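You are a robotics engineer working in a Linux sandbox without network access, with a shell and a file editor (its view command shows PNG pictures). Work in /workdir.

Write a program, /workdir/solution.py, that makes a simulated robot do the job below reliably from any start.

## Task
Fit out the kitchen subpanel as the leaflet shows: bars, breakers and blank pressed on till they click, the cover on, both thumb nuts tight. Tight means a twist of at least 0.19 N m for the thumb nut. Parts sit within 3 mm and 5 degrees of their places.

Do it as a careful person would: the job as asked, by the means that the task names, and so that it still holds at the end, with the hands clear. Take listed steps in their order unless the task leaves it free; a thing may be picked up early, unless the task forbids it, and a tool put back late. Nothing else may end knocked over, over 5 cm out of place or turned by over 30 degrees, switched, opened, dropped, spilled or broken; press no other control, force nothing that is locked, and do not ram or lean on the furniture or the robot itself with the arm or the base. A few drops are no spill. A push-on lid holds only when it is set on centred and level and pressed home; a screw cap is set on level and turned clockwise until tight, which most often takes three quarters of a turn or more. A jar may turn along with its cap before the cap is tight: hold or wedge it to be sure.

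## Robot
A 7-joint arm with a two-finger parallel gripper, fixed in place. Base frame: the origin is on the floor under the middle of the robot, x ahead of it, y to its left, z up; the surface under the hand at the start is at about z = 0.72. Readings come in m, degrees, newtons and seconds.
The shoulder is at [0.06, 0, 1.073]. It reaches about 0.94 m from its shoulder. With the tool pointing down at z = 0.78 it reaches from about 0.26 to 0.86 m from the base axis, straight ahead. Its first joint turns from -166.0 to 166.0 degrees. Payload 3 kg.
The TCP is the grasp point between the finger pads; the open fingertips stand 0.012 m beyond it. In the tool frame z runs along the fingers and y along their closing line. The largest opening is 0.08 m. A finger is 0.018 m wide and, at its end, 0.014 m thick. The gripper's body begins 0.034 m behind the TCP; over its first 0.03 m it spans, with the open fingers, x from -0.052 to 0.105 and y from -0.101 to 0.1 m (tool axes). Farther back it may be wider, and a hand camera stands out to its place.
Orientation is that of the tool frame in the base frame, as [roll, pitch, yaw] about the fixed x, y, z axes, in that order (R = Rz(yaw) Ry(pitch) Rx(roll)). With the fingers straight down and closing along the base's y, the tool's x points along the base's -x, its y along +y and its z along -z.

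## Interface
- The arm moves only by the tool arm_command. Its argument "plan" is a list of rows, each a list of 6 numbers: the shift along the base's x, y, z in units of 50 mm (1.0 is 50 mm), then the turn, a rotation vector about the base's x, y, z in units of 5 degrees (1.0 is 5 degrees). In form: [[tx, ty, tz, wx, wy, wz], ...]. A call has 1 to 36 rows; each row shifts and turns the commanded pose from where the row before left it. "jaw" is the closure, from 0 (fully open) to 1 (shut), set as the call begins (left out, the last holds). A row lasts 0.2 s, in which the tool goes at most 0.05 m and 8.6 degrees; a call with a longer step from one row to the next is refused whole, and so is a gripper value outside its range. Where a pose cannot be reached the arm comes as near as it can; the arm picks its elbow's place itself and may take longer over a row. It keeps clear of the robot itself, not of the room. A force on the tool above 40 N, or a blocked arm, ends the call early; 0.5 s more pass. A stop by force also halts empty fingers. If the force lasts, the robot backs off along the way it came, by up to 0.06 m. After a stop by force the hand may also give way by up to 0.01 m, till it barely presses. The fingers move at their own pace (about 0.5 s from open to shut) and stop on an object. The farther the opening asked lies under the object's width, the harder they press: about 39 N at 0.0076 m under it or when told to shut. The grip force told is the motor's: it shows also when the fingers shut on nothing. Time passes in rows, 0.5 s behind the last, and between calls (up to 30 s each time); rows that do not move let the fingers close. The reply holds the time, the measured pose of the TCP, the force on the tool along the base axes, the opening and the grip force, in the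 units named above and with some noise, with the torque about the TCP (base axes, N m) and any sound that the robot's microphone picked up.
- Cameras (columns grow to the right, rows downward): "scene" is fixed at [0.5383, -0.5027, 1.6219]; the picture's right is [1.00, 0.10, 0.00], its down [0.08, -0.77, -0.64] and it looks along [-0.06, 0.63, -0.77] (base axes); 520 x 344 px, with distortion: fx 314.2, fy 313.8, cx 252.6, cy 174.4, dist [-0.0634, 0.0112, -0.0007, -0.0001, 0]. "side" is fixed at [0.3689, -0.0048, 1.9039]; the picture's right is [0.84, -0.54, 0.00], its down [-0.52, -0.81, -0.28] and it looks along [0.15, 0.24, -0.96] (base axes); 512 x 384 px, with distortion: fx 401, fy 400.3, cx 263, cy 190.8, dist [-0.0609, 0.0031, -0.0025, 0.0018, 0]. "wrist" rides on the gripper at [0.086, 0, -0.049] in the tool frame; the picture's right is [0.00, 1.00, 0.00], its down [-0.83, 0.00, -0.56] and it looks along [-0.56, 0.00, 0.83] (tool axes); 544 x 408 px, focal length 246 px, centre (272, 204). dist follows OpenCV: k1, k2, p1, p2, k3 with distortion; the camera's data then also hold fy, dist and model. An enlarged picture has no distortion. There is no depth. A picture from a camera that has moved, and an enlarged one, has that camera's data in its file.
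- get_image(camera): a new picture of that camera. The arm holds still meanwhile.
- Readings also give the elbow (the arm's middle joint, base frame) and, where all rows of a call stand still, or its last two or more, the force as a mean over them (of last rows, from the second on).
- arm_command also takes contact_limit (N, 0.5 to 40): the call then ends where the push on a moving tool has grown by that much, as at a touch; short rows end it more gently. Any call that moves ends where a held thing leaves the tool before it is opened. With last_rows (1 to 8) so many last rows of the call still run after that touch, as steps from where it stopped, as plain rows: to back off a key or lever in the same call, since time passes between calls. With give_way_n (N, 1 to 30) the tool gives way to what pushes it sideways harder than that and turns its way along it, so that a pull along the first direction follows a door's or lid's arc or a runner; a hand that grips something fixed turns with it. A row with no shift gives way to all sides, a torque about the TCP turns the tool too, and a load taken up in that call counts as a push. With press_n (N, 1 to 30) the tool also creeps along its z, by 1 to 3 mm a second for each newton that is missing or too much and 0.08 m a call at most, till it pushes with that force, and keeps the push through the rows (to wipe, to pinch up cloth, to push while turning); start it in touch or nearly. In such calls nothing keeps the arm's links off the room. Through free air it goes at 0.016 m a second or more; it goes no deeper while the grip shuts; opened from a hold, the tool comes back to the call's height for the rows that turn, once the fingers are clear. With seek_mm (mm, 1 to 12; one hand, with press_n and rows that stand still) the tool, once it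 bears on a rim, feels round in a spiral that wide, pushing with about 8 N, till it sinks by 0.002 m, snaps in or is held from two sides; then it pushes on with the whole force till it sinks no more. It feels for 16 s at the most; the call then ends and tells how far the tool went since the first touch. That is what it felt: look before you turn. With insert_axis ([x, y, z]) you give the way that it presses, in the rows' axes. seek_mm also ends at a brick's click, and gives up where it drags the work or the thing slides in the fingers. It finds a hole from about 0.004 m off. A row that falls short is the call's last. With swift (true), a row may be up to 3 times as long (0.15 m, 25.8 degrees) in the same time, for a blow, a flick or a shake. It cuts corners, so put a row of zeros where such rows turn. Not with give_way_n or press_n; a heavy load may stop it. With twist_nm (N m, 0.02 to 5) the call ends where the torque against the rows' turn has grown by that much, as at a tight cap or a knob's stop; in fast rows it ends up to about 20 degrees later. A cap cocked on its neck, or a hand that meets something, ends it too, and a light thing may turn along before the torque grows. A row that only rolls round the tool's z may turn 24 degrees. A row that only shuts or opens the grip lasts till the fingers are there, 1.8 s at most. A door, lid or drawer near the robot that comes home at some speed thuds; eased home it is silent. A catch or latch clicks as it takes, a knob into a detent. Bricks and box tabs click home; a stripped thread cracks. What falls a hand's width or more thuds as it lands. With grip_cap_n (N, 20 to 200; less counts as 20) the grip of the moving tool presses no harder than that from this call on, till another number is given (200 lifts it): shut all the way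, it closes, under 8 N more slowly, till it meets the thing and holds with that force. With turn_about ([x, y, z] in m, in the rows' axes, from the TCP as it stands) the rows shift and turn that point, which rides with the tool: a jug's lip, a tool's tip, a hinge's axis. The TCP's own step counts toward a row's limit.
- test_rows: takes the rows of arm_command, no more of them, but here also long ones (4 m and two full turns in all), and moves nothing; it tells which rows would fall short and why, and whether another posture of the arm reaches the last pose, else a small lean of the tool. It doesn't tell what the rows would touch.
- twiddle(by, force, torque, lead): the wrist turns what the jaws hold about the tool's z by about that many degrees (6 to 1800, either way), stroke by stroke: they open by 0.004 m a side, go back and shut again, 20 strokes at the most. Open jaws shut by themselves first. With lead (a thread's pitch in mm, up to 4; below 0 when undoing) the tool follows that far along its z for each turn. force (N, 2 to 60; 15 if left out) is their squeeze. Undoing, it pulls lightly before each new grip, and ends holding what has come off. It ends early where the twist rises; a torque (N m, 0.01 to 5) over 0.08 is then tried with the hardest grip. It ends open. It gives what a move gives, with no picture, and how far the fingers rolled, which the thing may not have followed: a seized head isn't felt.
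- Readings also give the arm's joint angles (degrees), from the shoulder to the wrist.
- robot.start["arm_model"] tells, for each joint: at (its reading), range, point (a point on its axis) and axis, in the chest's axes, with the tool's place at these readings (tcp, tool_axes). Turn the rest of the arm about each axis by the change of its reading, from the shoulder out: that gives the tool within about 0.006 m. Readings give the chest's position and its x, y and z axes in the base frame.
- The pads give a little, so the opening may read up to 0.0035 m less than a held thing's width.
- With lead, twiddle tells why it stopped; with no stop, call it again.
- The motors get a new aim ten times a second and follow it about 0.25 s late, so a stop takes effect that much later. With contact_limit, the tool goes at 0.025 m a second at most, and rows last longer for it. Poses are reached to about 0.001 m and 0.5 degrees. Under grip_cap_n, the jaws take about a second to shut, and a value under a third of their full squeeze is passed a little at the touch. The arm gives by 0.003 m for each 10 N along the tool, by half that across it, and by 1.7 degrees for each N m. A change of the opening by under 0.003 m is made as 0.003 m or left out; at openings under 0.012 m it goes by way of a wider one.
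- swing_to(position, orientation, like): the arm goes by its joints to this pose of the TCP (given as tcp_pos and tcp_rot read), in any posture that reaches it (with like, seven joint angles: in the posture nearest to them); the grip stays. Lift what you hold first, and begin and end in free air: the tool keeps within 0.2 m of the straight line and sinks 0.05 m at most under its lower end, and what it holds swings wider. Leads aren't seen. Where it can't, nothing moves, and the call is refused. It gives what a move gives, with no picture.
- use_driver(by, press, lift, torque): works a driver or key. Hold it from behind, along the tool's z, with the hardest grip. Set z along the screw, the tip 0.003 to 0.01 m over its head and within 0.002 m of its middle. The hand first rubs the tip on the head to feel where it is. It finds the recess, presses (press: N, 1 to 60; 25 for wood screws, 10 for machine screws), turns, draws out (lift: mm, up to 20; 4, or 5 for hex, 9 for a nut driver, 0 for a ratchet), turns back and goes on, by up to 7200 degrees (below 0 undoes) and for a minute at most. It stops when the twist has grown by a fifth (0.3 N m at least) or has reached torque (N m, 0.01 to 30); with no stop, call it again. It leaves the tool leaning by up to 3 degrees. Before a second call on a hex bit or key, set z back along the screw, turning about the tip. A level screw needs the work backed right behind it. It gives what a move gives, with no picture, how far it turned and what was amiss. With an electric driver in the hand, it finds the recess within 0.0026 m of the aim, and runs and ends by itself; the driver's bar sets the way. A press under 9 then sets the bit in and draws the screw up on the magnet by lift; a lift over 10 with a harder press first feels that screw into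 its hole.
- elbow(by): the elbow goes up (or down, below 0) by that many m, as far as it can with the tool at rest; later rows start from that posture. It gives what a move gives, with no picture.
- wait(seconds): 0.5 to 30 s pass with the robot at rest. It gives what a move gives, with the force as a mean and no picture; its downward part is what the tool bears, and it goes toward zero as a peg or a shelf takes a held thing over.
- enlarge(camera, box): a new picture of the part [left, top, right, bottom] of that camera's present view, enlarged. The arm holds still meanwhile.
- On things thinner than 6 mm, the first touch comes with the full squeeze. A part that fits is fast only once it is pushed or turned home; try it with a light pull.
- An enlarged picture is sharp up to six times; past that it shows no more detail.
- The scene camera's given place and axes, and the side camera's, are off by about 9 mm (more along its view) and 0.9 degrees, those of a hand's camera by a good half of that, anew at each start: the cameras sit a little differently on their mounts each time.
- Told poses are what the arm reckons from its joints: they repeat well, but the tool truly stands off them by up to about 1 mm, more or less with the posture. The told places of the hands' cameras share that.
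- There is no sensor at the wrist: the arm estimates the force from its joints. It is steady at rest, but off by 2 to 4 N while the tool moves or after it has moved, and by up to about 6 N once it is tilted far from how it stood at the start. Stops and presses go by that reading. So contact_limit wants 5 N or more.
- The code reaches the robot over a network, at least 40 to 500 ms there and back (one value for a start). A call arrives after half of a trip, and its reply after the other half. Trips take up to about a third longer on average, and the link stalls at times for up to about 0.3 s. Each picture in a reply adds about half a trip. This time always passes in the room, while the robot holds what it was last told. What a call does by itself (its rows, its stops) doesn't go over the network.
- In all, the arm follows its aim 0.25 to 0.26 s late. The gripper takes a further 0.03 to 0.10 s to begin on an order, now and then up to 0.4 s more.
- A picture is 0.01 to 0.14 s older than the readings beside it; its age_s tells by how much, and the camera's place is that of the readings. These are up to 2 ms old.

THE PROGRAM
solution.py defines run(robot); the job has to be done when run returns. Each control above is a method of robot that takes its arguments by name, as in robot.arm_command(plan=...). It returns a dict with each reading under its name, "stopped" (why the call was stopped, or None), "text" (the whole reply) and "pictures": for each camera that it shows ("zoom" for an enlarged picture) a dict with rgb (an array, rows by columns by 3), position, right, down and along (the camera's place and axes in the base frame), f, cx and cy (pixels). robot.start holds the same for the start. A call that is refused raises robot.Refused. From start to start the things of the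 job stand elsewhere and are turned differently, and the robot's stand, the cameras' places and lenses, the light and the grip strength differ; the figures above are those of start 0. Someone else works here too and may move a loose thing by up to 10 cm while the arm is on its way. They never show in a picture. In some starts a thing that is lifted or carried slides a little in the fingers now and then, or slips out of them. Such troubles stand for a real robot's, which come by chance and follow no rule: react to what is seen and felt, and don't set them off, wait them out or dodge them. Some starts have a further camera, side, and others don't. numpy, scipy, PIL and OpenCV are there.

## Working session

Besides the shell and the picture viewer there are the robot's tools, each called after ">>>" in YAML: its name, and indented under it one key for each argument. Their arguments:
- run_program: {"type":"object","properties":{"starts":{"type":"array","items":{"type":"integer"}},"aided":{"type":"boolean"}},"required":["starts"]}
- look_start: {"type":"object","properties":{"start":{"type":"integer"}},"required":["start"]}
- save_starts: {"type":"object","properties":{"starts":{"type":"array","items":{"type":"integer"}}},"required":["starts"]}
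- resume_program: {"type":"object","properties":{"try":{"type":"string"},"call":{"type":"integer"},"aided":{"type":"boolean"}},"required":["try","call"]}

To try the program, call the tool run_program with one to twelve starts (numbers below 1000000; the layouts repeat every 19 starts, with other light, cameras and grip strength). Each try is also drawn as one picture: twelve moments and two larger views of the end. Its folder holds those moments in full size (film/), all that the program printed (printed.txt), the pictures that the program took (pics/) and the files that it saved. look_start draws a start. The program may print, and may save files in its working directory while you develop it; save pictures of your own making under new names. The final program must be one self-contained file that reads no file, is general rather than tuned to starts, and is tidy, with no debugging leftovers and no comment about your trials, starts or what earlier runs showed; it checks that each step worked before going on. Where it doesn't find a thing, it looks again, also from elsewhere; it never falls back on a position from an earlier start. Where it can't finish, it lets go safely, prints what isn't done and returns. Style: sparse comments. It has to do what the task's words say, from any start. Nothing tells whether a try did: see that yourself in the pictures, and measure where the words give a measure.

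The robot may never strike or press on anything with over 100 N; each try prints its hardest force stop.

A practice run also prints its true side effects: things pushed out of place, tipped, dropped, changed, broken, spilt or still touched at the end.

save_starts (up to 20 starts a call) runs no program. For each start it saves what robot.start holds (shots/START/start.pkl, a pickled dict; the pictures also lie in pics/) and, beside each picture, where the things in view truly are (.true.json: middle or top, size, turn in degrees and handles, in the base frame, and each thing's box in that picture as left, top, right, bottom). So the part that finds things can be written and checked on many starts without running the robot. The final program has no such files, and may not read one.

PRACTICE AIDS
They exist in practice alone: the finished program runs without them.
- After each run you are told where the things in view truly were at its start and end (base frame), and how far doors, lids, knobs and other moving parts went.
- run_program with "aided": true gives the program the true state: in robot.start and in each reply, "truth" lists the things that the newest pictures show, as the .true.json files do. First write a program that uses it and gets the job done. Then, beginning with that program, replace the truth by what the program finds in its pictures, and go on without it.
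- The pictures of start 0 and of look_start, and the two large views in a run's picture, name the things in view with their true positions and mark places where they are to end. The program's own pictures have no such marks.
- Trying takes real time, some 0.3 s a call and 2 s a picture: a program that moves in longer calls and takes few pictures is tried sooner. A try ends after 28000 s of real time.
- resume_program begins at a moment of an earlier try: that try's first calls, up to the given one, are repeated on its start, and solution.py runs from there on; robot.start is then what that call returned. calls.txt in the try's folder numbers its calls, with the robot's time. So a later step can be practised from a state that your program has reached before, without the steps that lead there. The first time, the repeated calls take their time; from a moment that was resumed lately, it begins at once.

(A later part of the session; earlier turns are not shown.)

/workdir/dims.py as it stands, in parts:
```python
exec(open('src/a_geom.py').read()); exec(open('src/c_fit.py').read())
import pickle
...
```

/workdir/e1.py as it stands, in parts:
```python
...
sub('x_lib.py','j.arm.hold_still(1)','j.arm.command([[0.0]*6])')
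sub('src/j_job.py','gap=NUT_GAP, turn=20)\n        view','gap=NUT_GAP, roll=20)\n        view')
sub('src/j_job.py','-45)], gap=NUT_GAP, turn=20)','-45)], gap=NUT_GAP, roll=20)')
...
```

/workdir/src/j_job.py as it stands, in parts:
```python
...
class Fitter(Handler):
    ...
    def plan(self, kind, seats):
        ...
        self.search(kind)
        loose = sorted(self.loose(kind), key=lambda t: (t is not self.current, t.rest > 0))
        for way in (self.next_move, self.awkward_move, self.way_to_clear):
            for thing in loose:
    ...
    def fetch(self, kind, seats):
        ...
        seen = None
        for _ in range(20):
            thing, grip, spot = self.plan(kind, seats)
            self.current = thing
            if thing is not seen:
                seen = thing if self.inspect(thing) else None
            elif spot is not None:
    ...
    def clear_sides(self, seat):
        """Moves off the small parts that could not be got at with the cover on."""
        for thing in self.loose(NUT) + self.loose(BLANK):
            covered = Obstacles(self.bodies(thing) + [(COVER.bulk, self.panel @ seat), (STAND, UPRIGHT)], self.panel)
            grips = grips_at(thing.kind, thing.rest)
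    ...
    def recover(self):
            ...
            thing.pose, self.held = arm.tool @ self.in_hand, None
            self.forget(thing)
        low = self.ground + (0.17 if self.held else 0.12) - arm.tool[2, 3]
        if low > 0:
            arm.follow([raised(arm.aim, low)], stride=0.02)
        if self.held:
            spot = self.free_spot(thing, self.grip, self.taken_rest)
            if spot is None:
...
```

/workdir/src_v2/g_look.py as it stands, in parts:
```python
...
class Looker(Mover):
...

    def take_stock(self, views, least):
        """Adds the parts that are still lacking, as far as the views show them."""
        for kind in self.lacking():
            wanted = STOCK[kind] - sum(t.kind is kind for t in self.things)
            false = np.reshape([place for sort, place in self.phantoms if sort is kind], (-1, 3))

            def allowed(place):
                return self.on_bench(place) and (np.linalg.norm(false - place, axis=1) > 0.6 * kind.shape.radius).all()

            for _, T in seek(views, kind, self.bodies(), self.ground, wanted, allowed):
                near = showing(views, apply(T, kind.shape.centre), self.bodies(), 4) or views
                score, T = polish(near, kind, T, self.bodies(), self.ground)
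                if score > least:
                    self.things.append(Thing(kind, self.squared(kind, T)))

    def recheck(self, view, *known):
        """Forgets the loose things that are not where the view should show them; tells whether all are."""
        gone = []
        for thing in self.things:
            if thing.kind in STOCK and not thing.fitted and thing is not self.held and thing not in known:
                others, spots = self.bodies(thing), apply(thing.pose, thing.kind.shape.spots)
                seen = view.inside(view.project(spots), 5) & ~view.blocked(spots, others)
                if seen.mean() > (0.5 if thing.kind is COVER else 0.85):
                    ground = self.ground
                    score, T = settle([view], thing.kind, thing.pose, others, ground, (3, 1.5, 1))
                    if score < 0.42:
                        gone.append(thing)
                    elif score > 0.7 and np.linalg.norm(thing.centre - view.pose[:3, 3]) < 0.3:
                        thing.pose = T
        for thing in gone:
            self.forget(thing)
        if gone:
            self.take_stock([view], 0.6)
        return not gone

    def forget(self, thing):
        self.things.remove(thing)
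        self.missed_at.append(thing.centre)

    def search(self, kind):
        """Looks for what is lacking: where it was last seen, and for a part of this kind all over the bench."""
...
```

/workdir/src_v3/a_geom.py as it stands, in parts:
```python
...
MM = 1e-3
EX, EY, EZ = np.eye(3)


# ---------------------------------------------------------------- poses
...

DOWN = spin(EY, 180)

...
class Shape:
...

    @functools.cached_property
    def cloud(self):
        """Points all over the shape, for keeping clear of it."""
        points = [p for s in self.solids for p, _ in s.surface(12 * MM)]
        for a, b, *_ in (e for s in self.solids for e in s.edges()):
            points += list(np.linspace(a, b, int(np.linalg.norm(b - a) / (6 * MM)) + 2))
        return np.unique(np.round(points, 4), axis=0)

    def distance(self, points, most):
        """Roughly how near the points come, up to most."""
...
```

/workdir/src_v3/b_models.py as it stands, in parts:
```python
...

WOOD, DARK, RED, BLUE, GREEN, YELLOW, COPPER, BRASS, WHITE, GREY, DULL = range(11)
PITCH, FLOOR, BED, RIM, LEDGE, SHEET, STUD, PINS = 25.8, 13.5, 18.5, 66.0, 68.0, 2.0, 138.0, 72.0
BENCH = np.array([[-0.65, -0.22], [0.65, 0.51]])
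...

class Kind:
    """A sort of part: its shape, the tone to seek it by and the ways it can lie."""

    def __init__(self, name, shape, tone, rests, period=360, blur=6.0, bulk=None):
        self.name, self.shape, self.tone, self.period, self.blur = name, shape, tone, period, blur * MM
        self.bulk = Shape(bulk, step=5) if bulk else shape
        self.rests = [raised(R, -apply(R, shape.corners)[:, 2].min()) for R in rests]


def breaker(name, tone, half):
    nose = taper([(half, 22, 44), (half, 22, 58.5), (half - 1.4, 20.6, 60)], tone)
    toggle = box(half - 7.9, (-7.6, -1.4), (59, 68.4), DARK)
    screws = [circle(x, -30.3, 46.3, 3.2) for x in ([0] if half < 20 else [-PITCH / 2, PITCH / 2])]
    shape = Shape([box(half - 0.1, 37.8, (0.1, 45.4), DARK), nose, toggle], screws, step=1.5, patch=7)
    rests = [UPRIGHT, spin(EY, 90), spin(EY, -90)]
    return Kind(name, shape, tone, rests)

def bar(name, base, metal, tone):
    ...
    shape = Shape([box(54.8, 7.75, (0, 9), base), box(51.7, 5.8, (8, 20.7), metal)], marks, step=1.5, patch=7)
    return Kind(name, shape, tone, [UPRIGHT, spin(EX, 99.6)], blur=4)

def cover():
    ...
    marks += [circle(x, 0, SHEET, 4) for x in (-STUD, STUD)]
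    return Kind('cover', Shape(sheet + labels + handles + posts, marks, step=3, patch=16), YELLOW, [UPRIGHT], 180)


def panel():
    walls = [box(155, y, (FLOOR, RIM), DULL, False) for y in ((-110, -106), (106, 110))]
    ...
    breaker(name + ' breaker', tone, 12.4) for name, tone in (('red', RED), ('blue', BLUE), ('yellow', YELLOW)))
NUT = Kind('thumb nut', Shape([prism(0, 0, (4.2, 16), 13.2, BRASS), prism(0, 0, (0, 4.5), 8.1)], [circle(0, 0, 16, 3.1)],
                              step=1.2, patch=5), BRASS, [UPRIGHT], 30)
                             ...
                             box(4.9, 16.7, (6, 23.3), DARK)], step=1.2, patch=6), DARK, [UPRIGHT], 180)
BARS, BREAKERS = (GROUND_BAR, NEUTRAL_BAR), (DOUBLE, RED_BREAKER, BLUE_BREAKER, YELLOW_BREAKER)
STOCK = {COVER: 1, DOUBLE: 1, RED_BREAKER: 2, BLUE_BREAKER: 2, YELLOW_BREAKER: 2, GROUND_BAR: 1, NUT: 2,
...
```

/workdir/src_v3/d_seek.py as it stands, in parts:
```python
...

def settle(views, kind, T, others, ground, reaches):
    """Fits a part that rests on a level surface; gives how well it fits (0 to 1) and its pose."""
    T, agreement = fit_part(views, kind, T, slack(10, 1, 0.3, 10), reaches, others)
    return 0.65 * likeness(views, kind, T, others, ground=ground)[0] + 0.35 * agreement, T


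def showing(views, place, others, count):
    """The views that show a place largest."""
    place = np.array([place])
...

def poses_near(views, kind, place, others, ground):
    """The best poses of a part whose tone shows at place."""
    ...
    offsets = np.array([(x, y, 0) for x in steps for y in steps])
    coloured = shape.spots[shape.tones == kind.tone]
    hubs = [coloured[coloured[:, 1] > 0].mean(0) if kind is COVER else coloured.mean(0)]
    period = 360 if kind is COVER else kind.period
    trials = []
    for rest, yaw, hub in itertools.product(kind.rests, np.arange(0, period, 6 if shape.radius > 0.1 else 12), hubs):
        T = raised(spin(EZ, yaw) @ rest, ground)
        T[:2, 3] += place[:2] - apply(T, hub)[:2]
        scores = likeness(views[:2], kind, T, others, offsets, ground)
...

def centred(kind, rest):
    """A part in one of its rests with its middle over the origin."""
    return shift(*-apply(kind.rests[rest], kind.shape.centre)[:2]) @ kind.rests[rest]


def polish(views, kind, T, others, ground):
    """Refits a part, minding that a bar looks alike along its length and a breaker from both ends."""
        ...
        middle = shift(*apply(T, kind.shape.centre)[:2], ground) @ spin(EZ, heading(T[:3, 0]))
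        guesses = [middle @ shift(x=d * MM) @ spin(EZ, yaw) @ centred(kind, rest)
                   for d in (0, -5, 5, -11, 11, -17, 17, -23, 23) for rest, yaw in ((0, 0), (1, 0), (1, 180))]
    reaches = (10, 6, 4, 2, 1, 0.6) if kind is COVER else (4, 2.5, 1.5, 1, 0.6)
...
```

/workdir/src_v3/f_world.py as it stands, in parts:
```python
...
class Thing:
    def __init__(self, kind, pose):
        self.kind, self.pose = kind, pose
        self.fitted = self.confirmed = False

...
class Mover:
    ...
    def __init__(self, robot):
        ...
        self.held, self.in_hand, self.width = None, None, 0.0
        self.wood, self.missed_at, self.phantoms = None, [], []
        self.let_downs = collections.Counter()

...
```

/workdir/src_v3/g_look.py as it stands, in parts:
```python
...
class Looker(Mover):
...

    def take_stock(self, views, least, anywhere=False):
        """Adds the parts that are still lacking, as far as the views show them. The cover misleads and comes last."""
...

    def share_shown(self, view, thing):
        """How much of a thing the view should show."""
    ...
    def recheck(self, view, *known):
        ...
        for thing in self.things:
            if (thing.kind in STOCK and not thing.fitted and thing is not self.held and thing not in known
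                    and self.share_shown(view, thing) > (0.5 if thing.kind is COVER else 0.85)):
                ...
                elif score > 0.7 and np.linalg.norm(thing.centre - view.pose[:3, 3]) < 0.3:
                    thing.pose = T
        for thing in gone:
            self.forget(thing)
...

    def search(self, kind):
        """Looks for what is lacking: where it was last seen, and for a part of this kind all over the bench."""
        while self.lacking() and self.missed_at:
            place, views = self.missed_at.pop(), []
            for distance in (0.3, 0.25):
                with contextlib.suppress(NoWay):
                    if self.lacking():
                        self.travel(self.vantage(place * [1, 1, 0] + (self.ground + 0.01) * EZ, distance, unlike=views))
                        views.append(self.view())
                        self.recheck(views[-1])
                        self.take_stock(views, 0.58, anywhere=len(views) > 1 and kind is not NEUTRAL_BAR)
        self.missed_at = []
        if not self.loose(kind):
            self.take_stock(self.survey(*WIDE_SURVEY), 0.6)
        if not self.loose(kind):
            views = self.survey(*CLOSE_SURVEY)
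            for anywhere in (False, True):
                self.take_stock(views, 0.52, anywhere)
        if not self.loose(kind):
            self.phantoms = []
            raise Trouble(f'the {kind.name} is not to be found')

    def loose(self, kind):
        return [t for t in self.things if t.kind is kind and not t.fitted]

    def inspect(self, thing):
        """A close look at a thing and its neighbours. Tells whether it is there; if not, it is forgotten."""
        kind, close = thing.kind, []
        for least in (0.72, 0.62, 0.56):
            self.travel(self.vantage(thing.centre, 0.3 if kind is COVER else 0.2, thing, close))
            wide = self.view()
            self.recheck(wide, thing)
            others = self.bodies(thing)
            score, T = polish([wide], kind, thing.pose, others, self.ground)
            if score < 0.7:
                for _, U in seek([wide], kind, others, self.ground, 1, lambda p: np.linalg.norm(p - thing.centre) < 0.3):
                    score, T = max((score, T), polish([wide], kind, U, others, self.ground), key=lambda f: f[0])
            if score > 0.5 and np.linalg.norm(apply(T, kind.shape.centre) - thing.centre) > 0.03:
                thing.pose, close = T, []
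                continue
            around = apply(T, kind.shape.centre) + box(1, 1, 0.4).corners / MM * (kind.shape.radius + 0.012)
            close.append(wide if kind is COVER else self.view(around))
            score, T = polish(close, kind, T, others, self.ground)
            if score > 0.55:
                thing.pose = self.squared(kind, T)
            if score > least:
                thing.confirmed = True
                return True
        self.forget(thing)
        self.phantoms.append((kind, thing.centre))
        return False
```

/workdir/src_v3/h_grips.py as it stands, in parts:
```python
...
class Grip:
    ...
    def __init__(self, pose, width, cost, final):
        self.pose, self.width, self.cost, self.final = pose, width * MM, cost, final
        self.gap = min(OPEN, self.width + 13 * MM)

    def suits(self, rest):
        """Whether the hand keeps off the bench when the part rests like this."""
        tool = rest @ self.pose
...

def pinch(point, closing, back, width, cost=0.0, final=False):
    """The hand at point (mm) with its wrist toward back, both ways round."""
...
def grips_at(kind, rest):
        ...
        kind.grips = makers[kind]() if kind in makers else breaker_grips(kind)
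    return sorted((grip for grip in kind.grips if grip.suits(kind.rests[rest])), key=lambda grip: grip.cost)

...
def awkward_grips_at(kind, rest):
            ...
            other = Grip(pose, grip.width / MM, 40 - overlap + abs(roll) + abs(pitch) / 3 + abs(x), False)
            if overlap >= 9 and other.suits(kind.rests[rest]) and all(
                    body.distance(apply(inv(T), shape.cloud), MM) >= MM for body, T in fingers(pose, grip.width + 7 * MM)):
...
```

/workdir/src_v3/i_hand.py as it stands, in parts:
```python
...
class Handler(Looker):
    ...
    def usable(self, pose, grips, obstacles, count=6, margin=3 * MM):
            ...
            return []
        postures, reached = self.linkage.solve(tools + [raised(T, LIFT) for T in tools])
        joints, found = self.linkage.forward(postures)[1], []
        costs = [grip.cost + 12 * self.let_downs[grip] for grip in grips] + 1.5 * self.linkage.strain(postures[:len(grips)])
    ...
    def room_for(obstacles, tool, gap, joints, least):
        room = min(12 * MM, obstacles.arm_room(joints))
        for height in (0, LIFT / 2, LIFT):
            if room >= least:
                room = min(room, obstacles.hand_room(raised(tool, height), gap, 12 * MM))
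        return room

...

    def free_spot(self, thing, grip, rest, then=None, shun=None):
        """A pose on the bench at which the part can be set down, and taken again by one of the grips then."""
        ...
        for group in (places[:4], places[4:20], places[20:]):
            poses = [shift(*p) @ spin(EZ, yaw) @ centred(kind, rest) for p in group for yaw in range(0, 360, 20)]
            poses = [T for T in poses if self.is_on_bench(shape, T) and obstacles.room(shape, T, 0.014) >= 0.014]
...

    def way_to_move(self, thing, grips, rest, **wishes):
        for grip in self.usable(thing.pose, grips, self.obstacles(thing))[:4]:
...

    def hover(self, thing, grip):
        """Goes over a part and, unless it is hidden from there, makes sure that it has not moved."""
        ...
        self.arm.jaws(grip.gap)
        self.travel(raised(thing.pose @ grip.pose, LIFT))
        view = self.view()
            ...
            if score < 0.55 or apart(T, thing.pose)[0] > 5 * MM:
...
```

```bash
cd /workdir && cat > e2.py <<'EOF'
from ed import *
# ---- models
between('src/b_models.py','class Kind:','def breaker(','''class Kind:
    """A sort of part: its shape, the tone to seek it by, the ways it mostly lies and those it may fall into."""

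    def __init__(self, name, shape, tone, rests, odd=(), period=360, blur=6.0, bulk=None):
        self.name, self.shape, self.tone, self.period, self.blur = name, shape, tone, period, blur * MM
        self.bulk = Shape(bulk, step=5) if bulk else shape
        self.rests, self.odd_rests = ([self.grounded(R) for R in group] for group in (rests, odd))

    def lowest(self, T):
        return apply(T, self.shape.corners)[:, 2].min()

    def grounded(self, T, ground=0.0):
        return raised(T, ground - self.lowest(T))


''')
sub('src/b_models.py','''    rests = [UPRIGHT, spin(EY, 90), spin(EY, -90)]
    return Kind(name, shape, tone, rests)''','''    return Kind(name, shape, tone, [UPRIGHT, spin(EY, 90), spin(EY, -90)], [spin(EX, 90), spin(EX, -90)])''')
sub('src/b_models.py','[UPRIGHT, spin(EX, 99.6)], blur=4)','[UPRIGHT, spin(EX, 99.6)], [spin(EX, -99.6)], blur=4)')
sub('src/b_models.py','YELLOW, [UPRIGHT], 180)','YELLOW, [UPRIGHT], period=180)')
between('src/b_models.py',"NUT = Kind(","BARS, BREAKERS",'''NUT, BLANK = thumb_nut(), blank()
''')
sub('src/b_models.py','def panel():','''def thumb_nut():
    solids = [prism(0, 0, (4.2, 16), 13.2, BRASS), prism(0, 0, (0, 4.5), 8.1, BRASS)]
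    shape = Shape(solids, [circle(0, 0, 16, 3.1), circle(0, 0, 0, 4.4)[::-1]], step=1.2, patch=5)
    return Kind('thumb nut', shape, BRASS, [UPRIGHT], [spin(EX, 90), spin(EX, 180)], period=30)


def blank():
    solids = [box(11.6, 22.7, (0, 4), DARK), box(12, 27.6, (3.3, 6.1), DARK), box(4.6, 16.6, (5.5, 22.6), DARK)]
    odd = [spin(EY, 114), spin(EY, -114), spin(EY, 180)]
    return Kind('blank', Shape(solids, step=1.2, patch=6), DARK, [UPRIGHT], odd, period=180)


def panel():''')
sub('src/a_geom.py','''    def distance(self''','''    @functools.cache
    def toned(self, tone):
        """What of the shape has that tone."""
        solids = [s for s in self.solids if s.tone == tone or (s.tone == DULL and tone in (DARK, GREY))]
        return Shape(solids, step=50, patch=50) if solids else None

    def distance(self''')
sub('src/b_models.py','WOOD, DARK, RED, BLUE, GREEN, YELLOW, COPPER, BRASS, WHITE, GREY, DULL = range(11)\n','')
sub('src/a_geom.py','EX, EY, EZ = np.eye(3)\n','EX, EY, EZ = np.eye(3)\nWOOD, DARK, RED, BLUE, GREEN, YELLOW, COPPER, BRASS, WHITE, GREY, DULL = range(11)\n')
sub('src/a_geom.py','''DOWN = spin(EY, 180)''','''def backed(tool, distance):
    """The hand drawn back as steeply as it can go without its pads scraping."""
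    return shift(*distance * unit(EZ - tool[2, 1] * tool[:3, 1])) @ tool


DOWN = spin(EY, 180)''')

# ---- seeking
between('src/d_seek.py','def settle(','def showing(','''def settle(views, kind, T, others, ground, reaches):
    """Fits a part at its height and tilt; gives how well it fits (0 to 1) and its pose. Ground is the bench's, if it lies on it."""
    T, agreement = fit_part(views, kind, T, slack(10, 1, 0.3, 10), reaches, others)
    score = 0.65 * likeness(views, kind, T, others, ground=ground)[0] + 0.35 * agreement
    return score, T if ground is None else raised(T, max(0.0, ground - 0.5 * MM - kind.lowest(T)))


''')
sub('src/d_seek.py','''    coloured = shape.spots[shape.tones == kind.tone]
    hubs = [coloured[coloured[:, 1] > 0].mean(0) if kind is COVER else coloured.mean(0)]
''','')
sub('src/d_seek.py','for rest, yaw, hub in itertools.product(kind.rests, np.arange(0, period, 6 if shape.radius > 0.1 else 12), hubs):','for rest, yaw in itertools.product(kind.rests, np.arange(0, period, 6 if shape.radius > 0.1 else 12)):')
sub('src/d_seek.py','apply(T, hub)[:2]','apply(T, hub(kind))[:2]')
sub('src/d_seek.py','def poses_near(','''def hub(kind):
    """The middle of a patch of the tone by which a kind is sought."""
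    coloured = kind.shape.spots[kind.shape.tones == kind.tone]
    return (coloured[coloured[:, 1] > 0] if kind is COVER else coloured).mean(0)


def poses_near(''')
between('src/d_seek.py','def centred(','def polish(','''def centred(kind, rest):
    """A resting part with its middle over the origin."""
    return shift(*-apply(rest, kind.shape.centre)[:2]) @ rest


''')
sub('src/d_seek.py','@ centred(kind, rest)\n','@ centred(kind, kind.rests[rest])\n')
open('/workdir/src/d_stray.py','w').write('''

# ---------------------------------------------------------------- finding parts that have fallen anyhow

CUBE = np.array(list(itertools.product((0, -1, 1), repeat=3)))


def tone_places(views, kind, others, ground):
    """Points in space at which the views agree on the kind's tone and no known thing accounts for it, best first."""
    alike = [(shape.toned(kind.tone), T) for shape, T in others if shape.toned(kind.tone)]
    heights, rays = ground + np.arange(0.002, 0.13, 0.002), []
    for view in views:
        eye = view.pose[:3, 3]
        for _, _, place in sorted(anchors(view, kind, alike, ground), key=lambda anchor: -anchor[0])[:10]:
            rays.append(eye + np.outer((heights - eye[2]) / (place[2] - eye[2]), place - eye))
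    if not rays:
        return []
    points = np.vstack(rays)
    total, count = np.zeros((2, len(points)))
    for view in views:
        index = np.flatnonzero(view.inside(view.project(points), 3))
        index = index[~view.blocked(points[index], others)]
        index = index[~view.blocked(view.on_plane(view.project(points[index]), ground), alike)]
        total[index] += look_up(view, points[index, None] + CUBE * kind.blur / 2, kind.tone)[0].mean(1)
        count[index] += 1
    scores, places = (total / (count + 1)).reshape(len(rays), -1), []
    for i in np.argsort(-scores.max(1)):
        if scores[i].max() > 0.2:
            place = np.average(rays[i], 0, scores[i] ** 8)
            if all(np.linalg.norm(place - p) > max(0.025, kind.shape.radius / 2) for p in places):
                places.append(place)
    return places


def tones_fit(views, kind, T, others, offsets=np.zeros((1, 3))):
    """Like likeness, on any background: the kind's tone should end where the part's patch of it does."""
    patch = kind.shape.toned(kind.tone)
    corners, spill = apply(T, patch.solids[1].corners if kind is COVER else patch.corners), []
    for view in views:
        ray = unit(corners.mean(0) - view.pose[:3, 3])
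        across = unit(np.cross(ray, view.pose[:3, 0]))
        out = circle(0, 0, 0, 1, 16) @ np.array([across, np.cross(ray, across), ray])
        outer = corners[(corners @ out.T).argmax(0)]
        ring = np.vstack([outer, (outer + np.roll(outer, 1, 0)) / 2]) + np.vstack([out, out]) * 2.5 * MM
        value, inside = look_up(view, ring + offsets[:, None], kind.tone)
        spill.append((value * inside).mean(1))
    return likeness(views, kind, T, others, offsets) - 0.6 * np.mean(spill, 0)


def attitudes(kind):
    step = 8 if kind is COVER else 22.5
    for tilt in np.arange(0, 25 if kind is COVER else 181, step):
        count = int(np.ceil((180 if kind in BARS + (BLANK,) else 10 if kind is NUT else 360) * np.sin(np.radians(tilt)) / step))
        for roll, yaw in itertools.product(np.arange(max(count, 1)) * step / max(np.sin(np.radians(tilt)), 0.1), np.arange(0, 360, step)):
            yield spin(EZ, yaw) @ spin(EY, tilt) @ spin(EZ, roll)


def climb(views, kind, T, others):
    """Turns and shifts a part by ever smaller steps while the tones fit better."""
    small = 0.3 if kind is COVER else 1
    for size in (12, 12, 8, 8, 5, 5, 3):
        middle, offsets = shift(*apply(T, hub(kind))), CUBE * size * MM / 2
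        turned = [T] + [middle @ spin(axis, s * size * small) @ inv(middle) @ T for axis in (EX, EY, EZ) for s in (1, -1)]
        scores = np.array([tones_fit(views, kind, U, others, offsets) for U in turned])
        i, k = np.unravel_index(scores.argmax(), scores.shape)
        T = shift(*offsets[k]) @ turned[i]
    return T


def rate(views, kind, T, others, loose):
    T, agreement = fit_part(views, kind, T, loose, (4, 2.5, 1.5, 1, 0.6), others)
    bonus = 0.1 * (toggle_shows(views, kind, T) - 1) if kind in BREAKERS else 0
    return 0.55 * tones_fit(views, kind, T, others)[0] + 0.45 * agreement + bonus, T


def pose_anyhow(views, kind, place, others, ground):
    """The pose, in any attitude, of a part whose tone shows at place, and how well it fits."""
    trials, chosen, offsets = [], [], CUBE * 6 * MM
    for R in attitudes(kind):
        T = shift(*place) @ R @ shift(*-hub(kind))
        if kind.lowest(T) > ground - 0.018:
            scores = tones_fit(views, kind, T, others, offsets)
            trials.append((scores.max(), shift(*offsets[scores.argmax()]) @ T))
    twins = [spin(EZ, yaw) for yaw in range(0, 360, 180 if kind in BARS else kind.period)]
    for score, T in sorted(trials, key=lambda trial: -trial[0])[:150]:
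        if score > 0.25 and len(chosen) < 6 and all(apart(T @ twin, U)[1] > 40 for U in chosen for twin in twins):
            chosen.append(T)
    loose = slack(6, 6, 10, 10)
    found = [rate(views, kind, climb(views, kind, T, others), others, loose) for T in chosen]
    if not found:
        return 0, None
    score, T = max(found, key=lambda f: f[0])
    if kind in BARS:
        likewise = [T @ shift(x=d * MM) for d in (-22, -11, 11, 22)]
    else:
        likewise = [T @ shift(z=0.02) @ DOWN] if kind is NUT else [T @ spin(EZ, 180)]
    return max([(score, T)] + [rate(views, kind, U, others, loose) for U in likewise], key=lambda f: f[0])


def nearest_rest(kind, T, ground):
    """The pose nearest to T in which a part lies on the bench in one of its usual ways."""
    ways = [(U, rest) for U in (T, T @ spin(EZ, 180))[:1 + (kind in BARS)] for rest in kind.rests]
    T, rest = max(ways, key=lambda way: way[0][2, :3] @ way[1][2, :3])
    turn = T[:3, :3] @ rest[:3, :3].T
    yaw = heading([turn[0, 0] + turn[1, 1], turn[1, 0] - turn[0, 1]])
    return shift(*apply(T, kind.shape.centre)[:2], ground) @ spin(EZ, yaw) @ centred(kind, rest)
''')

# ---- world
sub('src/f_world.py','''    def __init__(self, kind, pose):
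        self.kind, self.pose = kind, pose
''','''    """A part is astray while it is not known to lie on the bench in one of its usual ways."""

    def __init__(self, kind, pose, astray=False):
        self.kind, self.pose, self.astray = kind, pose, astray
''')
sub('src/f_world.py','''        self.wood, self.missed_at, self.phantoms = None, [], []
''','''        self.wood, self.missed_at, self.phantoms, self.dropped = None, [], [], set()
''')

# ---- looking
between('src/g_look.py','    def take_stock(','    def share_shown(','''    def take_stock(self, views, least):
        """Adds the parts that are still lacking, as far as the views show them on the bare bench."""
        for kind in self.lacking():
            wanted = STOCK[kind] - sum(t.kind is kind for t in self.things)
            false = np.reshape([place for sort, place in self.phantoms if sort is kind], (-1, 3))

            def allowed(place):
                return (self.on_bench(place) and not self.on_cover(place)
                        and (np.linalg.norm(false - place, axis=1) > 0.6 * kind.shape.radius).all())

            for _, T in seek(views, kind, self.bodies(), self.ground, wanted, allowed):
                near = showing(views, apply(T, kind.shape.centre), self.bodies(), 4) or views
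                score, T = polish(near, kind, T, self.bodies(), self.ground)
                if score > least:
                    self.things.append(Thing(kind, self.squared(kind, T), kind in self.dropped))

    def hunt(self, views, tries):
        """Follows up the tones of the lacking parts, wherever and however these may lie."""
        for kind in self.lacking():
            for place in [p for p in tone_places(views, kind, self.bodies(), self.ground) if self.on_bench(p)][:tries]:
                thing = Thing(kind, shift(*place - hub(kind)), True)
                with contextlib.suppress(NoWay):
                    if kind in self.lacking() and self.examine(thing):
                        self.things.append(thing)

    def examine(self, thing):
        """Close looks from three sides at a part that may lie anyhow. Tells whether it is there."""
        kind, others, views = thing.kind, self.bodies(thing), []
        place = apply(thing.pose, hub(kind))
        around = place + box(1, 1, 0.5).corners / MM * (kind.shape.radius + 0.025)
        for _ in range(3):
            self.travel(self.vantage(place, 0.34 if kind is COVER else 0.19, thing, views))
            views.append(self.view(around))
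        places = [p for p in tone_places(views, kind, others, self.ground) if np.linalg.norm(p - place) < kind.shape.radius + 0.02]
        for place in places[:2]:
            score, T = pose_anyhow(views, kind, place, others, self.ground)
            if score > 0.58 and not overlaps(kind, T, others):
                usual, U = rate(views, kind, nearest_rest(kind, T, self.ground), others, slack(10, 0.3, 0.1, 10))
                thing.astray = usual < score - 0.05 or (kind is not COVER and self.on_cover(apply(T, kind.shape.centre)))
                if thing.astray:
                    T = T @ spin(EZ, heading(T[2]) * (kind is NUT))
                    thing.pose = raised(T, max(0.0, self.ground - kind.lowest(T)))
                else:
                    thing.pose = self.squared(kind, nearest_rest(kind, U, self.ground))
                thing.confirmed = True
                return True
        return False

''')
sub('src/g_look.py','if (thing.kind in STOCK and not thing.fitted and thing is not self.held and thing not in known','if (thing.kind in STOCK and not (thing.fitted or thing.astray) and thing is not self.held and thing not in known')
between('src/g_look.py','    def search(','    def loose(','''    def search(self, kind):
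        """Looks for a part of this kind, and for any that has just gone missing: nearby, then all over the bench."""
        lost = bool(self.missed_at)
        while self.lacking() and self.missed_at:
            place, views = self.missed_at.pop(), []
            for distance in (0.3, 0.25):
                with contextlib.suppress(NoWay):
                    if self.lacking():
                        self.travel(self.vantage(place * [1, 1, 0] + (self.ground + 0.01) * EZ, distance, unlike=views))
                        views.append(self.view())
                        self.recheck(views[-1])
                        self.take_stock(views, 0.58)
            self.hunt(views, 1)
        self.missed_at = []
        for survey, least, tries in ((WIDE_SURVEY, 0.6, 2), (CLOSE_SURVEY, 0.52, 5)):
            if not self.loose(kind) or (lost and self.lacking()):
                views = self.survey(*survey)
                self.take_stock(views, least)
                self.hunt(views, tries)
        if not all([self.inspect(t) for t in self.things[:] if t.astray and not t.confirmed]):
            self.search(kind)
        if not self.loose(kind):
            self.phantoms = []
            raise Trouble(f'the {kind.name} is not to be found')

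''')
between('src/g_look.py','    def inspect(','',"""    def inspect(self, thing):
        \"\"\"A close look at a thing. Tells whether it is there; if not, it is forgotten.\"\"\"
        if self.examine(thing) if thing.astray else self.measure(thing):
            return True
        self.forget(thing)
        self.phantoms.append((thing.kind, thing.centre))
        return False

    def measure(self, thing):
        \"\"\"Finds just where a part lies on the bench, and checks on its neighbours.\"\"\"
        kind, close = thing.kind, []
        for least in (0.72, 0.62, 0.56):
            self.travel(self.vantage(thing.centre, 0.3 if kind is COVER else 0.2, thing, close))
            wide = self.view()
            self.recheck(wide, thing)
            others = self.bodies(thing)
            score, T = polish([wide], kind, thing.pose, others, self.ground)
            if score < 0.7:
                for _, U in seek([wide], kind, others, self.ground, 1, lambda p: np.linalg.norm(p - thing.centre) < 0.3):
                    score, T = max((score, T), polish([wide], kind, U, others, self.ground), key=lambda f: f[0])
            if score > 0.5 and np.linalg.norm(apply(T, kind.shape.centre) - thing.centre) > 0.03:
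                thing.pose, close = T, []
                continue
            around = apply(T, kind.shape.centre) + box(1, 1, 0.4).corners / MM * (kind.shape.radius + 0.012)
            close.append(wide if kind is COVER else self.view(around))
            score, T = polish(close, kind, T, others, self.ground)
            if score > 0.55:
                thing.pose = self.squared(kind, T)
            if score > least:
                thing.confirmed = True
                return True
        return False
""")

# ---- grips
between('src/h_grips.py','\n    def suits(','def pinch(','''

def suiting(grips, rest, slant=0.2):
    """The grips with which the hand keeps off the bench when the part lies like this."""
    rows = np.reshape([rest[2] @ grip.pose for grip in grips], (-1, 4))
    closing = abs(rows[:, 1])
    palm = (rows[:, :3] @ PALM.corners.T).min(1, initial=1) + rows[:, 3]
    tips = (np.c_[rows[:, 0], -closing, rows[:, 2]] @ FINGER.corners.T).min(1, initial=1) + rows[:, 3]
    tips -= closing * np.array([grip.gap for grip in grips]) / 2
    return list(itertools.compress(grips, (closing < slant) & (rows[:, 2] < -0.15) & (tips > 1.4 * MM) & (palm > 4 * MM)))


''')
sub('src/h_grips.py','return sorted((grip for grip in kind.grips if grip.suits(kind.rests[rest])), key=lambda grip: grip.cost)','return sorted(suiting(kind.grips, kind.rests[rest]), key=lambda grip: grip.cost)')
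sub('src/h_grips.py','other.suits(kind.rests[rest])','suiting([other], kind.rests[rest])')
open('/workdir/src/h_grips.py','a').write('''

def lays(kind, middle):
    """Ways to set a part down, as (rank, sway, pose): in a rest, or swayed so little that it drops into it."""
    for (rank, rest), axis in itertools.product(enumerate(kind.rests + kind.odd_rests), (EX, -EX, EY, -EY)):
        for turn in range(0, 360, 30) if kind is NUT else (0,):
            poses = [kind.grounded(spin(axis, sway) @ rest @ spin(EZ, turn)) for sway in range(0, 60, 5)]
            rises = np.diff([apply(T, middle)[2] for T in poses]) > 0
            for i, T in enumerate(poses[:9]):
                if i == 0 or rises[:i + 2].all():
                    yield rank, 5 * i, T


@functools.cache
def any_grips(kind):
    """Grips from all sides, for a part that lies anyhow. Each knows the best way in which it can set the part down."""
    points = np.array([p for solid in kind.shape.solids for p, _ in solid.surface(2 * MM)]) / MM
    middle, step, grips = points.mean(0), kind.shape.radius / MM / 7, []
    closings = [apply(spin(EZ, yaw), EX) for yaw in range(0, 180, 30 if kind is NUT else 90)]
    for closing, angle in itertools.product([] if kind is COVER else closings + [EZ], range(0, 360, 10)):
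        back = apply(spin(closing, angle), EX if closing is EZ else EZ)
        across = np.cross(back, closing)
        x, y, z = ((points - middle) @ np.c_[across, closing, back]).T
        for u, w in itertools.product(np.arange(-4, 5) * step, np.arange(-1, 8) * step):
            swept = (abs(x - u) < 11) & (z > w - 13.5)
            held = y[(abs(x - u) < 9.5) & (abs(z - w + 2) < 10)]
            if len(held) and z.max() < w + 30 and np.ptp(y[swept]) < min(np.ptp(held) + 3, 66):
                touch = min((held < held.min() + 0.7).sum(), (held > held.max() - 0.7).sum())
                if touch >= 10:
                    point = middle + u * across + w * back + (held.min() + held.max()) / 2 * closing
                    grips += pinch(point, closing, back, np.ptp(held), np.hypot(u, w) / 3 + 200 / touch)
    left, grips = grips or cover_grips(), []
    for rank, sway, T in sorted(lays(kind, middle * MM), key=lambda lay: lay[:2]):
        fitting = suiting(left, T, 0.05)
        for grip in fitting:
            grip.rank, grip.lay = rank, T
            grip.cost += 60 * rank + sway / 2 + np.degrees(np.arccos(-(T @ grip.pose)[2, 2].clip(-1, 1))) / 8
        grips += fitting
        left = [grip for grip in left if grip.lay is None] if fitting else left
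    return sorted(grips, key=lambda grip: grip.cost)
''')
sub('src/h_grips.py','''        self.gap = min(OPEN, self.width + 13 * MM)
''','''        self.gap = min(OPEN, self.width + 13 * MM)
        self.lay = self.rank = self.path = None
''')

# ---- handling
sub('src/i_hand.py','[raised(T, LIFT) for T in tools])\n        joints','[backed(T, LIFT) for T in tools])\n        joints')
sub('src/i_hand.py','''        for height in (0, LIFT / 2, LIFT):
            if room >= least:
                room = min(room, obstacles.hand_room(raised(tool, height), gap, 12 * MM))
''','''        ways = (raised, backed) if abs(tool[2, 1]) > 0.03 else (raised,)
        for T in [tool] + [way(tool, height) for way in ways for height in (LIFT / 2, LIFT)]:
            if room >= least:
                room = min(room, obstacles.hand_room(T, gap, 12 * MM))
''')
sub('src/i_hand.py','def free_spot(self, thing, grip, rest, then','def free_spot(self, thing, grip, lay, then')
sub('src/i_hand.py','@ centred(kind, rest) for p','@ centred(kind, lay) for p')
between('src/i_hand.py','    def way_to_move(','    def hover(','''    def grips_on(self, thing):
        if thing.astray:
            return suiting(any_grips(thing.kind), raised(thing.pose, -self.ground), 0.65)
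        return grips_at(thing.kind, thing.rest)

    def way_to_move(self, thing, grips, rest, **wishes):
        for grip in self.usable(thing.pose, grips, self.obstacles(thing))[:4]:
            spot = self.free_spot(thing, grip, thing.kind.rests[rest], **wishes)
            if spot is not None:
                return thing, grip, spot
        return None

    def way_back(self, thing):
        """A move that brings a stray part onto the bench, as nearly upright as can be."""
        kind = thing.kind
        for grip in self.usable(thing.pose, self.grips_on(thing), self.obstacles(thing), 12, 2 * MM):
            better = [other for other in suiting(any_grips(kind), grip.lay) if other.rank < grip.rank]
            then = better[:40] if better and grip.rank >= len(kind.rests) else None
            spot = self.free_spot(thing, grip, grip.lay, then)
            if spot is not None:
                return thing, grip, spot
        return None

    def next_move(self, thing, seats):
        """What to do next for a part, as (part, grip, where to set it down or None); None if nothing can be done."""
        if thing.astray:
            return self.way_back(thing)
        kind, rest = thing.kind, thing.rest
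        onward = self.onward(kind, rest, seats)
        if rest == 0 or kind in BARS:
            grips = self.usable(thing.pose, onward, self.obstacles(thing), margin=(4 if rest else 3) * MM)
            move = (thing, grips[0], None) if grips else None
        else:
            move = self.way_to_move(thing, onward, 0, then=self.onward(kind, 0, seats))
        return move or self.way_to_move(thing, grips_at(kind, rest), rest, then=onward)

    def awkward_move(self, thing, seats):
        kind, rest = thing.kind, thing.rest
        return not thing.astray and self.way_to_move(thing, awkward_grips_at(kind, rest), rest, then=self.onward(kind, rest, seats))

    def way_to_clear(self, thing, _):
        """A move that takes a neighbour out of the way."""
        loose = [t for t in self.things if t.kind in STOCK and not (t.fitted or t.astray) and t is not thing]
        loose.sort(key=lambda t: np.linalg.norm(t.centre - thing.centre) - t.kind.shape.radius)
        grips = self.grips_on(thing)[:400]

        def free_without(others):
            return self.usable(thing.pose, grips, self.obstacles(thing, *others), 1)

        for count in range(1, 6):
            if free_without(loose[:count]):
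                for other in loose[:count]:
                    if not free_without([t for t in loose[:count] if t is not other]):
                        move = (self.way_to_move(other, grips_at(other.kind, other.rest), other.rest, shun=thing.centre)
                                or self.way_to_move(other, awkward_grips_at(other.kind, other.rest), other.rest, shun=thing.centre))
                        if move:
                            return move
        return None

''')
sub('src/i_hand.py','self.travel(raised(thing.pose @ grip.pose, LIFT))','self.travel(backed(thing.pose @ grip.pose, LIFT))')
sub('src/i_hand.py','''            score, T = settle([view], thing.kind, thing.pose, self.bodies(thing), self.ground, (3, 1.5, 1, 0.6))
''','''            ground = None if thing.astray else self.ground
            score, T = settle([view], thing.kind, thing.pose, self.bodies(thing), ground, (3, 1.5, 1, 0.6))
''')
sub('src/i_hand.py','''            thing.pose = T
        self.recheck(view, thing)''','''            thing.pose = raised(T, max(0.0, self.ground - 0.5 * MM - thing.kind.lowest(T)))
        self.recheck(view, thing)''')
between('src/i_hand.py','    def descend(','    def check_hold(','''    def descend(self, goal):
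        """A touch just short of the goal is taken for the bench."""
        arm = self.arm
        arm.follow([backed(goal, LIFT - 5 * MM)])
        if arm.follow([goal], contact_limit=9):
            if arm.tool[2, 3] > goal[2, 3] + 2.5 * MM:
                arm.follow([backed(goal, LIFT)])
                raise Trouble('the hand met something')
            arm.follow([backed(goal, max(0.0, arm.tool[2, 3] - goal[2, 3]) + MM)])

    def take(self, thing, grip):
        arm = self.arm
        self.hover(thing, grip)
        self.descend(thing.pose @ grip.pose)
        arm.jaws(SHUT)
        if abs(arm.gap + 1.5 * MM - grip.width) > 3.5 * MM:
            arm.jaws(grip.gap)
            arm.follow([backed(arm.aim, LIFT)], stride=0.01)
            raise Trouble(f'the {thing.kind.name} was not gripped')
        self.held, self.in_hand, self.width = thing, inv(arm.aim) @ thing.pose, arm.gap
        self.grip, self.lay = grip, grip.lay if thing.astray else thing.kind.rests[thing.rest]
        self.let_downs.clear()
        arm.follow([raised(arm.aim, 8 * MM), raised(arm.aim, LIFT)], stride=0.02)
        self.check_hold()

''')
sub('src/i_hand.py','''        loose = np.r_[np.array([5, 0.5, 5]) * MM, np.radians([1.5, 10, 15 if kind is NUT else 1.5])]
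        best, enough = (None, 0), 0.92 if kind is NUT else 0.72
        for x, z, a in itertools.product((0, -6, 6), (0, 6), (0, -12, 12)):
''','''        loose = np.r_[np.array([5, 0.5, 5]) * MM, np.radians([1.5, 10, 15 if kind is NUT else 1.5])]
        slides = itertools.product((0, -6, 6), (0, 6), (0, -12, 12))
        if kind is BLANK:  # black in black fingers: only its slide along them can be told
            loose[[0, 4]], slides = (0.4 * MM, np.radians(0.5)), [(0, z, 0) for z in (0, 3, 6, 9)]
        best, enough = (None, 0), 0.88 if kind is BLANK else 0.92 if kind is NUT else 0.72
        for x, z, a in slides:
''')
sub('src/i_hand.py','''        self.let_go(self.grip.gap)
        thing.pose = spot
''','''        self.let_go(self.grip.gap)
        thing.pose, thing.confirmed = spot, False
''')

# ---- job
sub('src/j_job.py','''        loose = sorted(self.loose(kind), key=lambda t: (t is not self.current, t.rest > 0))
''','''        loose = [t for t in self.things if t.astray or t in self.loose(kind)]
        loose.sort(key=lambda t: (not t.astray, t is not self.current, t.rest > 0))
''')
sub('src/j_job.py','''        for _ in range(20):
            thing, grip, spot = self.plan(kind, seats)
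            self.current = thing
            if thing is not seen:
''','''        for _ in range(30):
            thing, grip, spot = self.plan(kind, seats)
            self.current = thing
            if thing.astray:
                thing.confirmed = False
                self.take(thing, grip)
                self.set_down(spot)
            elif thing is not seen:
''')
sub('src/j_job.py','''        for thing in self.loose(NUT) + self.loose(BLANK):
''','''        self.search(COVER)
        for thing in [t for t in self.loose(NUT) + self.loose(BLANK) if not t.astray]:
''')
sub('src/j_job.py','''            self.forget(thing)
        low =''','''            self.forget(thing)
            self.dropped.add(thing.kind)
        low =''')
sub('src/j_job.py','self.grip, self.taken_rest)','self.grip, self.lay)')
EOF
python3 e2.py && ./build.sh && grep -n "suits\|taken_rest" src/*.py
cat > t_any.py <<'EOF'
exec(open('/workdir/devvis.py').read())
for kind in (NUT,BLANK,RED_BREAKER,DOUBLE,GROUND_BAR,COVER):
    t=time.time(); G=any_grips(kind); print(kind.name,len(G),collections.Counter(g.rank for g in G),round(time.time()-t,1))
    extra={BLANK:[spin(EX,123)],RED_BREAKER:[spin(EX,201)],DOUBLE:[spin(EX,201)],GROUND_BAR:[spin(EX,180)]}.get(kind,[])
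    for i,R in enumerate(kind.rests+kind.odd_rests+[kind.grounded(e) for e in extra]):
        S=suiting(G,R,0.65); print('  rest',i,sorted(collections.Counter(g.rank for g in S).items()),end=' ')
        for g in S[:1]:
            up=g.lay[2,:3]; sway=min(np.degrees(np.arccos(np.clip(up@(U@spin(EZ,a))[2,:3],-1,1))) for U in [(kind.rests+kind.odd_rests)[g.rank]] for a in range(0,360,kind.period if kind is NUT else 360))
            print('best: w %.0f cost %.0f tilt %.0f -> %.0f sway %.0f'%(g.width*1e3,g.cost-60*g.rank,*[np.degrees(np.arccos(-(U@g.pose)[2,2].clip(-1,1))) for U in (R,g.lay)],sway),end='')
        print()
EOF
python3 t_any.py
```

```text
2138 solution.py
thumb nut 16624 Counter({1: 8964, 0: 5316, 2: 2344}) 22.5
  rest 0 [(0, 1572)] best: w 26 cost 10 tilt 0 -> 0 sway 0
  rest 1 [(0, 97), (1, 900)] best: w 26 cost 25 tilt 50 -> 30 sway 10
  rest 2 [(1, 48), (2, 492)] best: w 26 cost 31 tilt 30 -> 45 sway 15
blank 4200 Counter({0: 1870, 3: 1334, 1: 507, 2: 489}) 1.6
  rest 0 [(0, 474)] best: w 9 cost 7 tilt 0 -> 0 sway 0
  rest 1 [(0, 1), (1, 77)] best: w 33 cost 48 tilt 24 -> 55 sway 35
  rest 2 [(0, 1), (2, 77)] best: w 33 cost 48 tilt 24 -> 55 sway 35
  rest 3 [(1, 34), (2, 16), (3, 586)] best: w 55 cost 24 tilt 50 -> 11 sway 5
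  rest 4 [(0, 105), (3, 547)] best: w 24 cost 31 tilt 63 -> 30 sway 30
red breaker 3361 Counter({0: 1636, 1: 558, 2: 394, 4: 387, 3: 386}) 0.7
  rest 0 [(0, 881)] best: w 25 cost 6 tilt 10 -> 10 sway 0
  rest 1 [(0, 8), (1, 149)] best: w 44 cost 29 tilt 20 -> 70 sway 0
  rest 2 [(0, 8), (2, 149)] best: w 44 cost 29 tilt 20 -> 70 sway 0
  rest 3 [(0, 577), (1, 228), (2, 138), (3, 311)] best: w 25 cost 8 tilt 70 -> 20 sway 0
  rest 4 [(0, 563), (1, 167), (2, 93), (4, 311)] best: w 25 cost 8 tilt 60 -> 30 sway 0
  rest 5 [(0, 78), (3, 171), (4, 386)] best: w 25 cost 32 tilt 79 -> 45 sway 35
double breaker 3501 Counter({0: 1591, 1: 738, 2: 450, 4: 362, 3: 360}) 0.8
  rest 0 [(0, 879)] best: w 51 cost 5 tilt 0 -> 0 sway 0
  rest 1 [(0, 53), (1, 315)] best: w 44 cost 23 tilt 60 -> 30 sway 0
  rest 2 [(0, 53), (2, 315)] best: w 44 cost 23 tilt 60 -> 30 sway 0
  rest 3 [(0, 512), (1, 345), (2, 179), (3, 290)] best: w 51 cost 8 tilt 70 -> 20 sway 0
  rest 4 [(0, 508), (1, 242), (2, 120), (4, 292)] best: w 51 cost 8 tilt 70 -> 20 sway 0
  rest 5 [(0, 63), (3, 154), (4, 361)] best: w 50 cost 33 tilt 79 -> 45 sway 35
ground bar 1062 Counter({0: 786, 1: 138, 2: 138}) 0.6
  rest 0 [(0, 158)] best: w 12 cost 12 tilt 0 -> 0 sway 0
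  rest 1 [(1, 42)] best: w 21 cost 23 tilt 14 -> 10 sway 10
  rest 2 [(2, 42)] best: w 21 cost 23 tilt 14 -> 10 sway 10
  rest 3 [] 
cover 60 Counter({0: 60}) 0.0
  rest 0 [(0, 60)] best: w 10 cost 0 tilt 0 -> 0 sway 0
```

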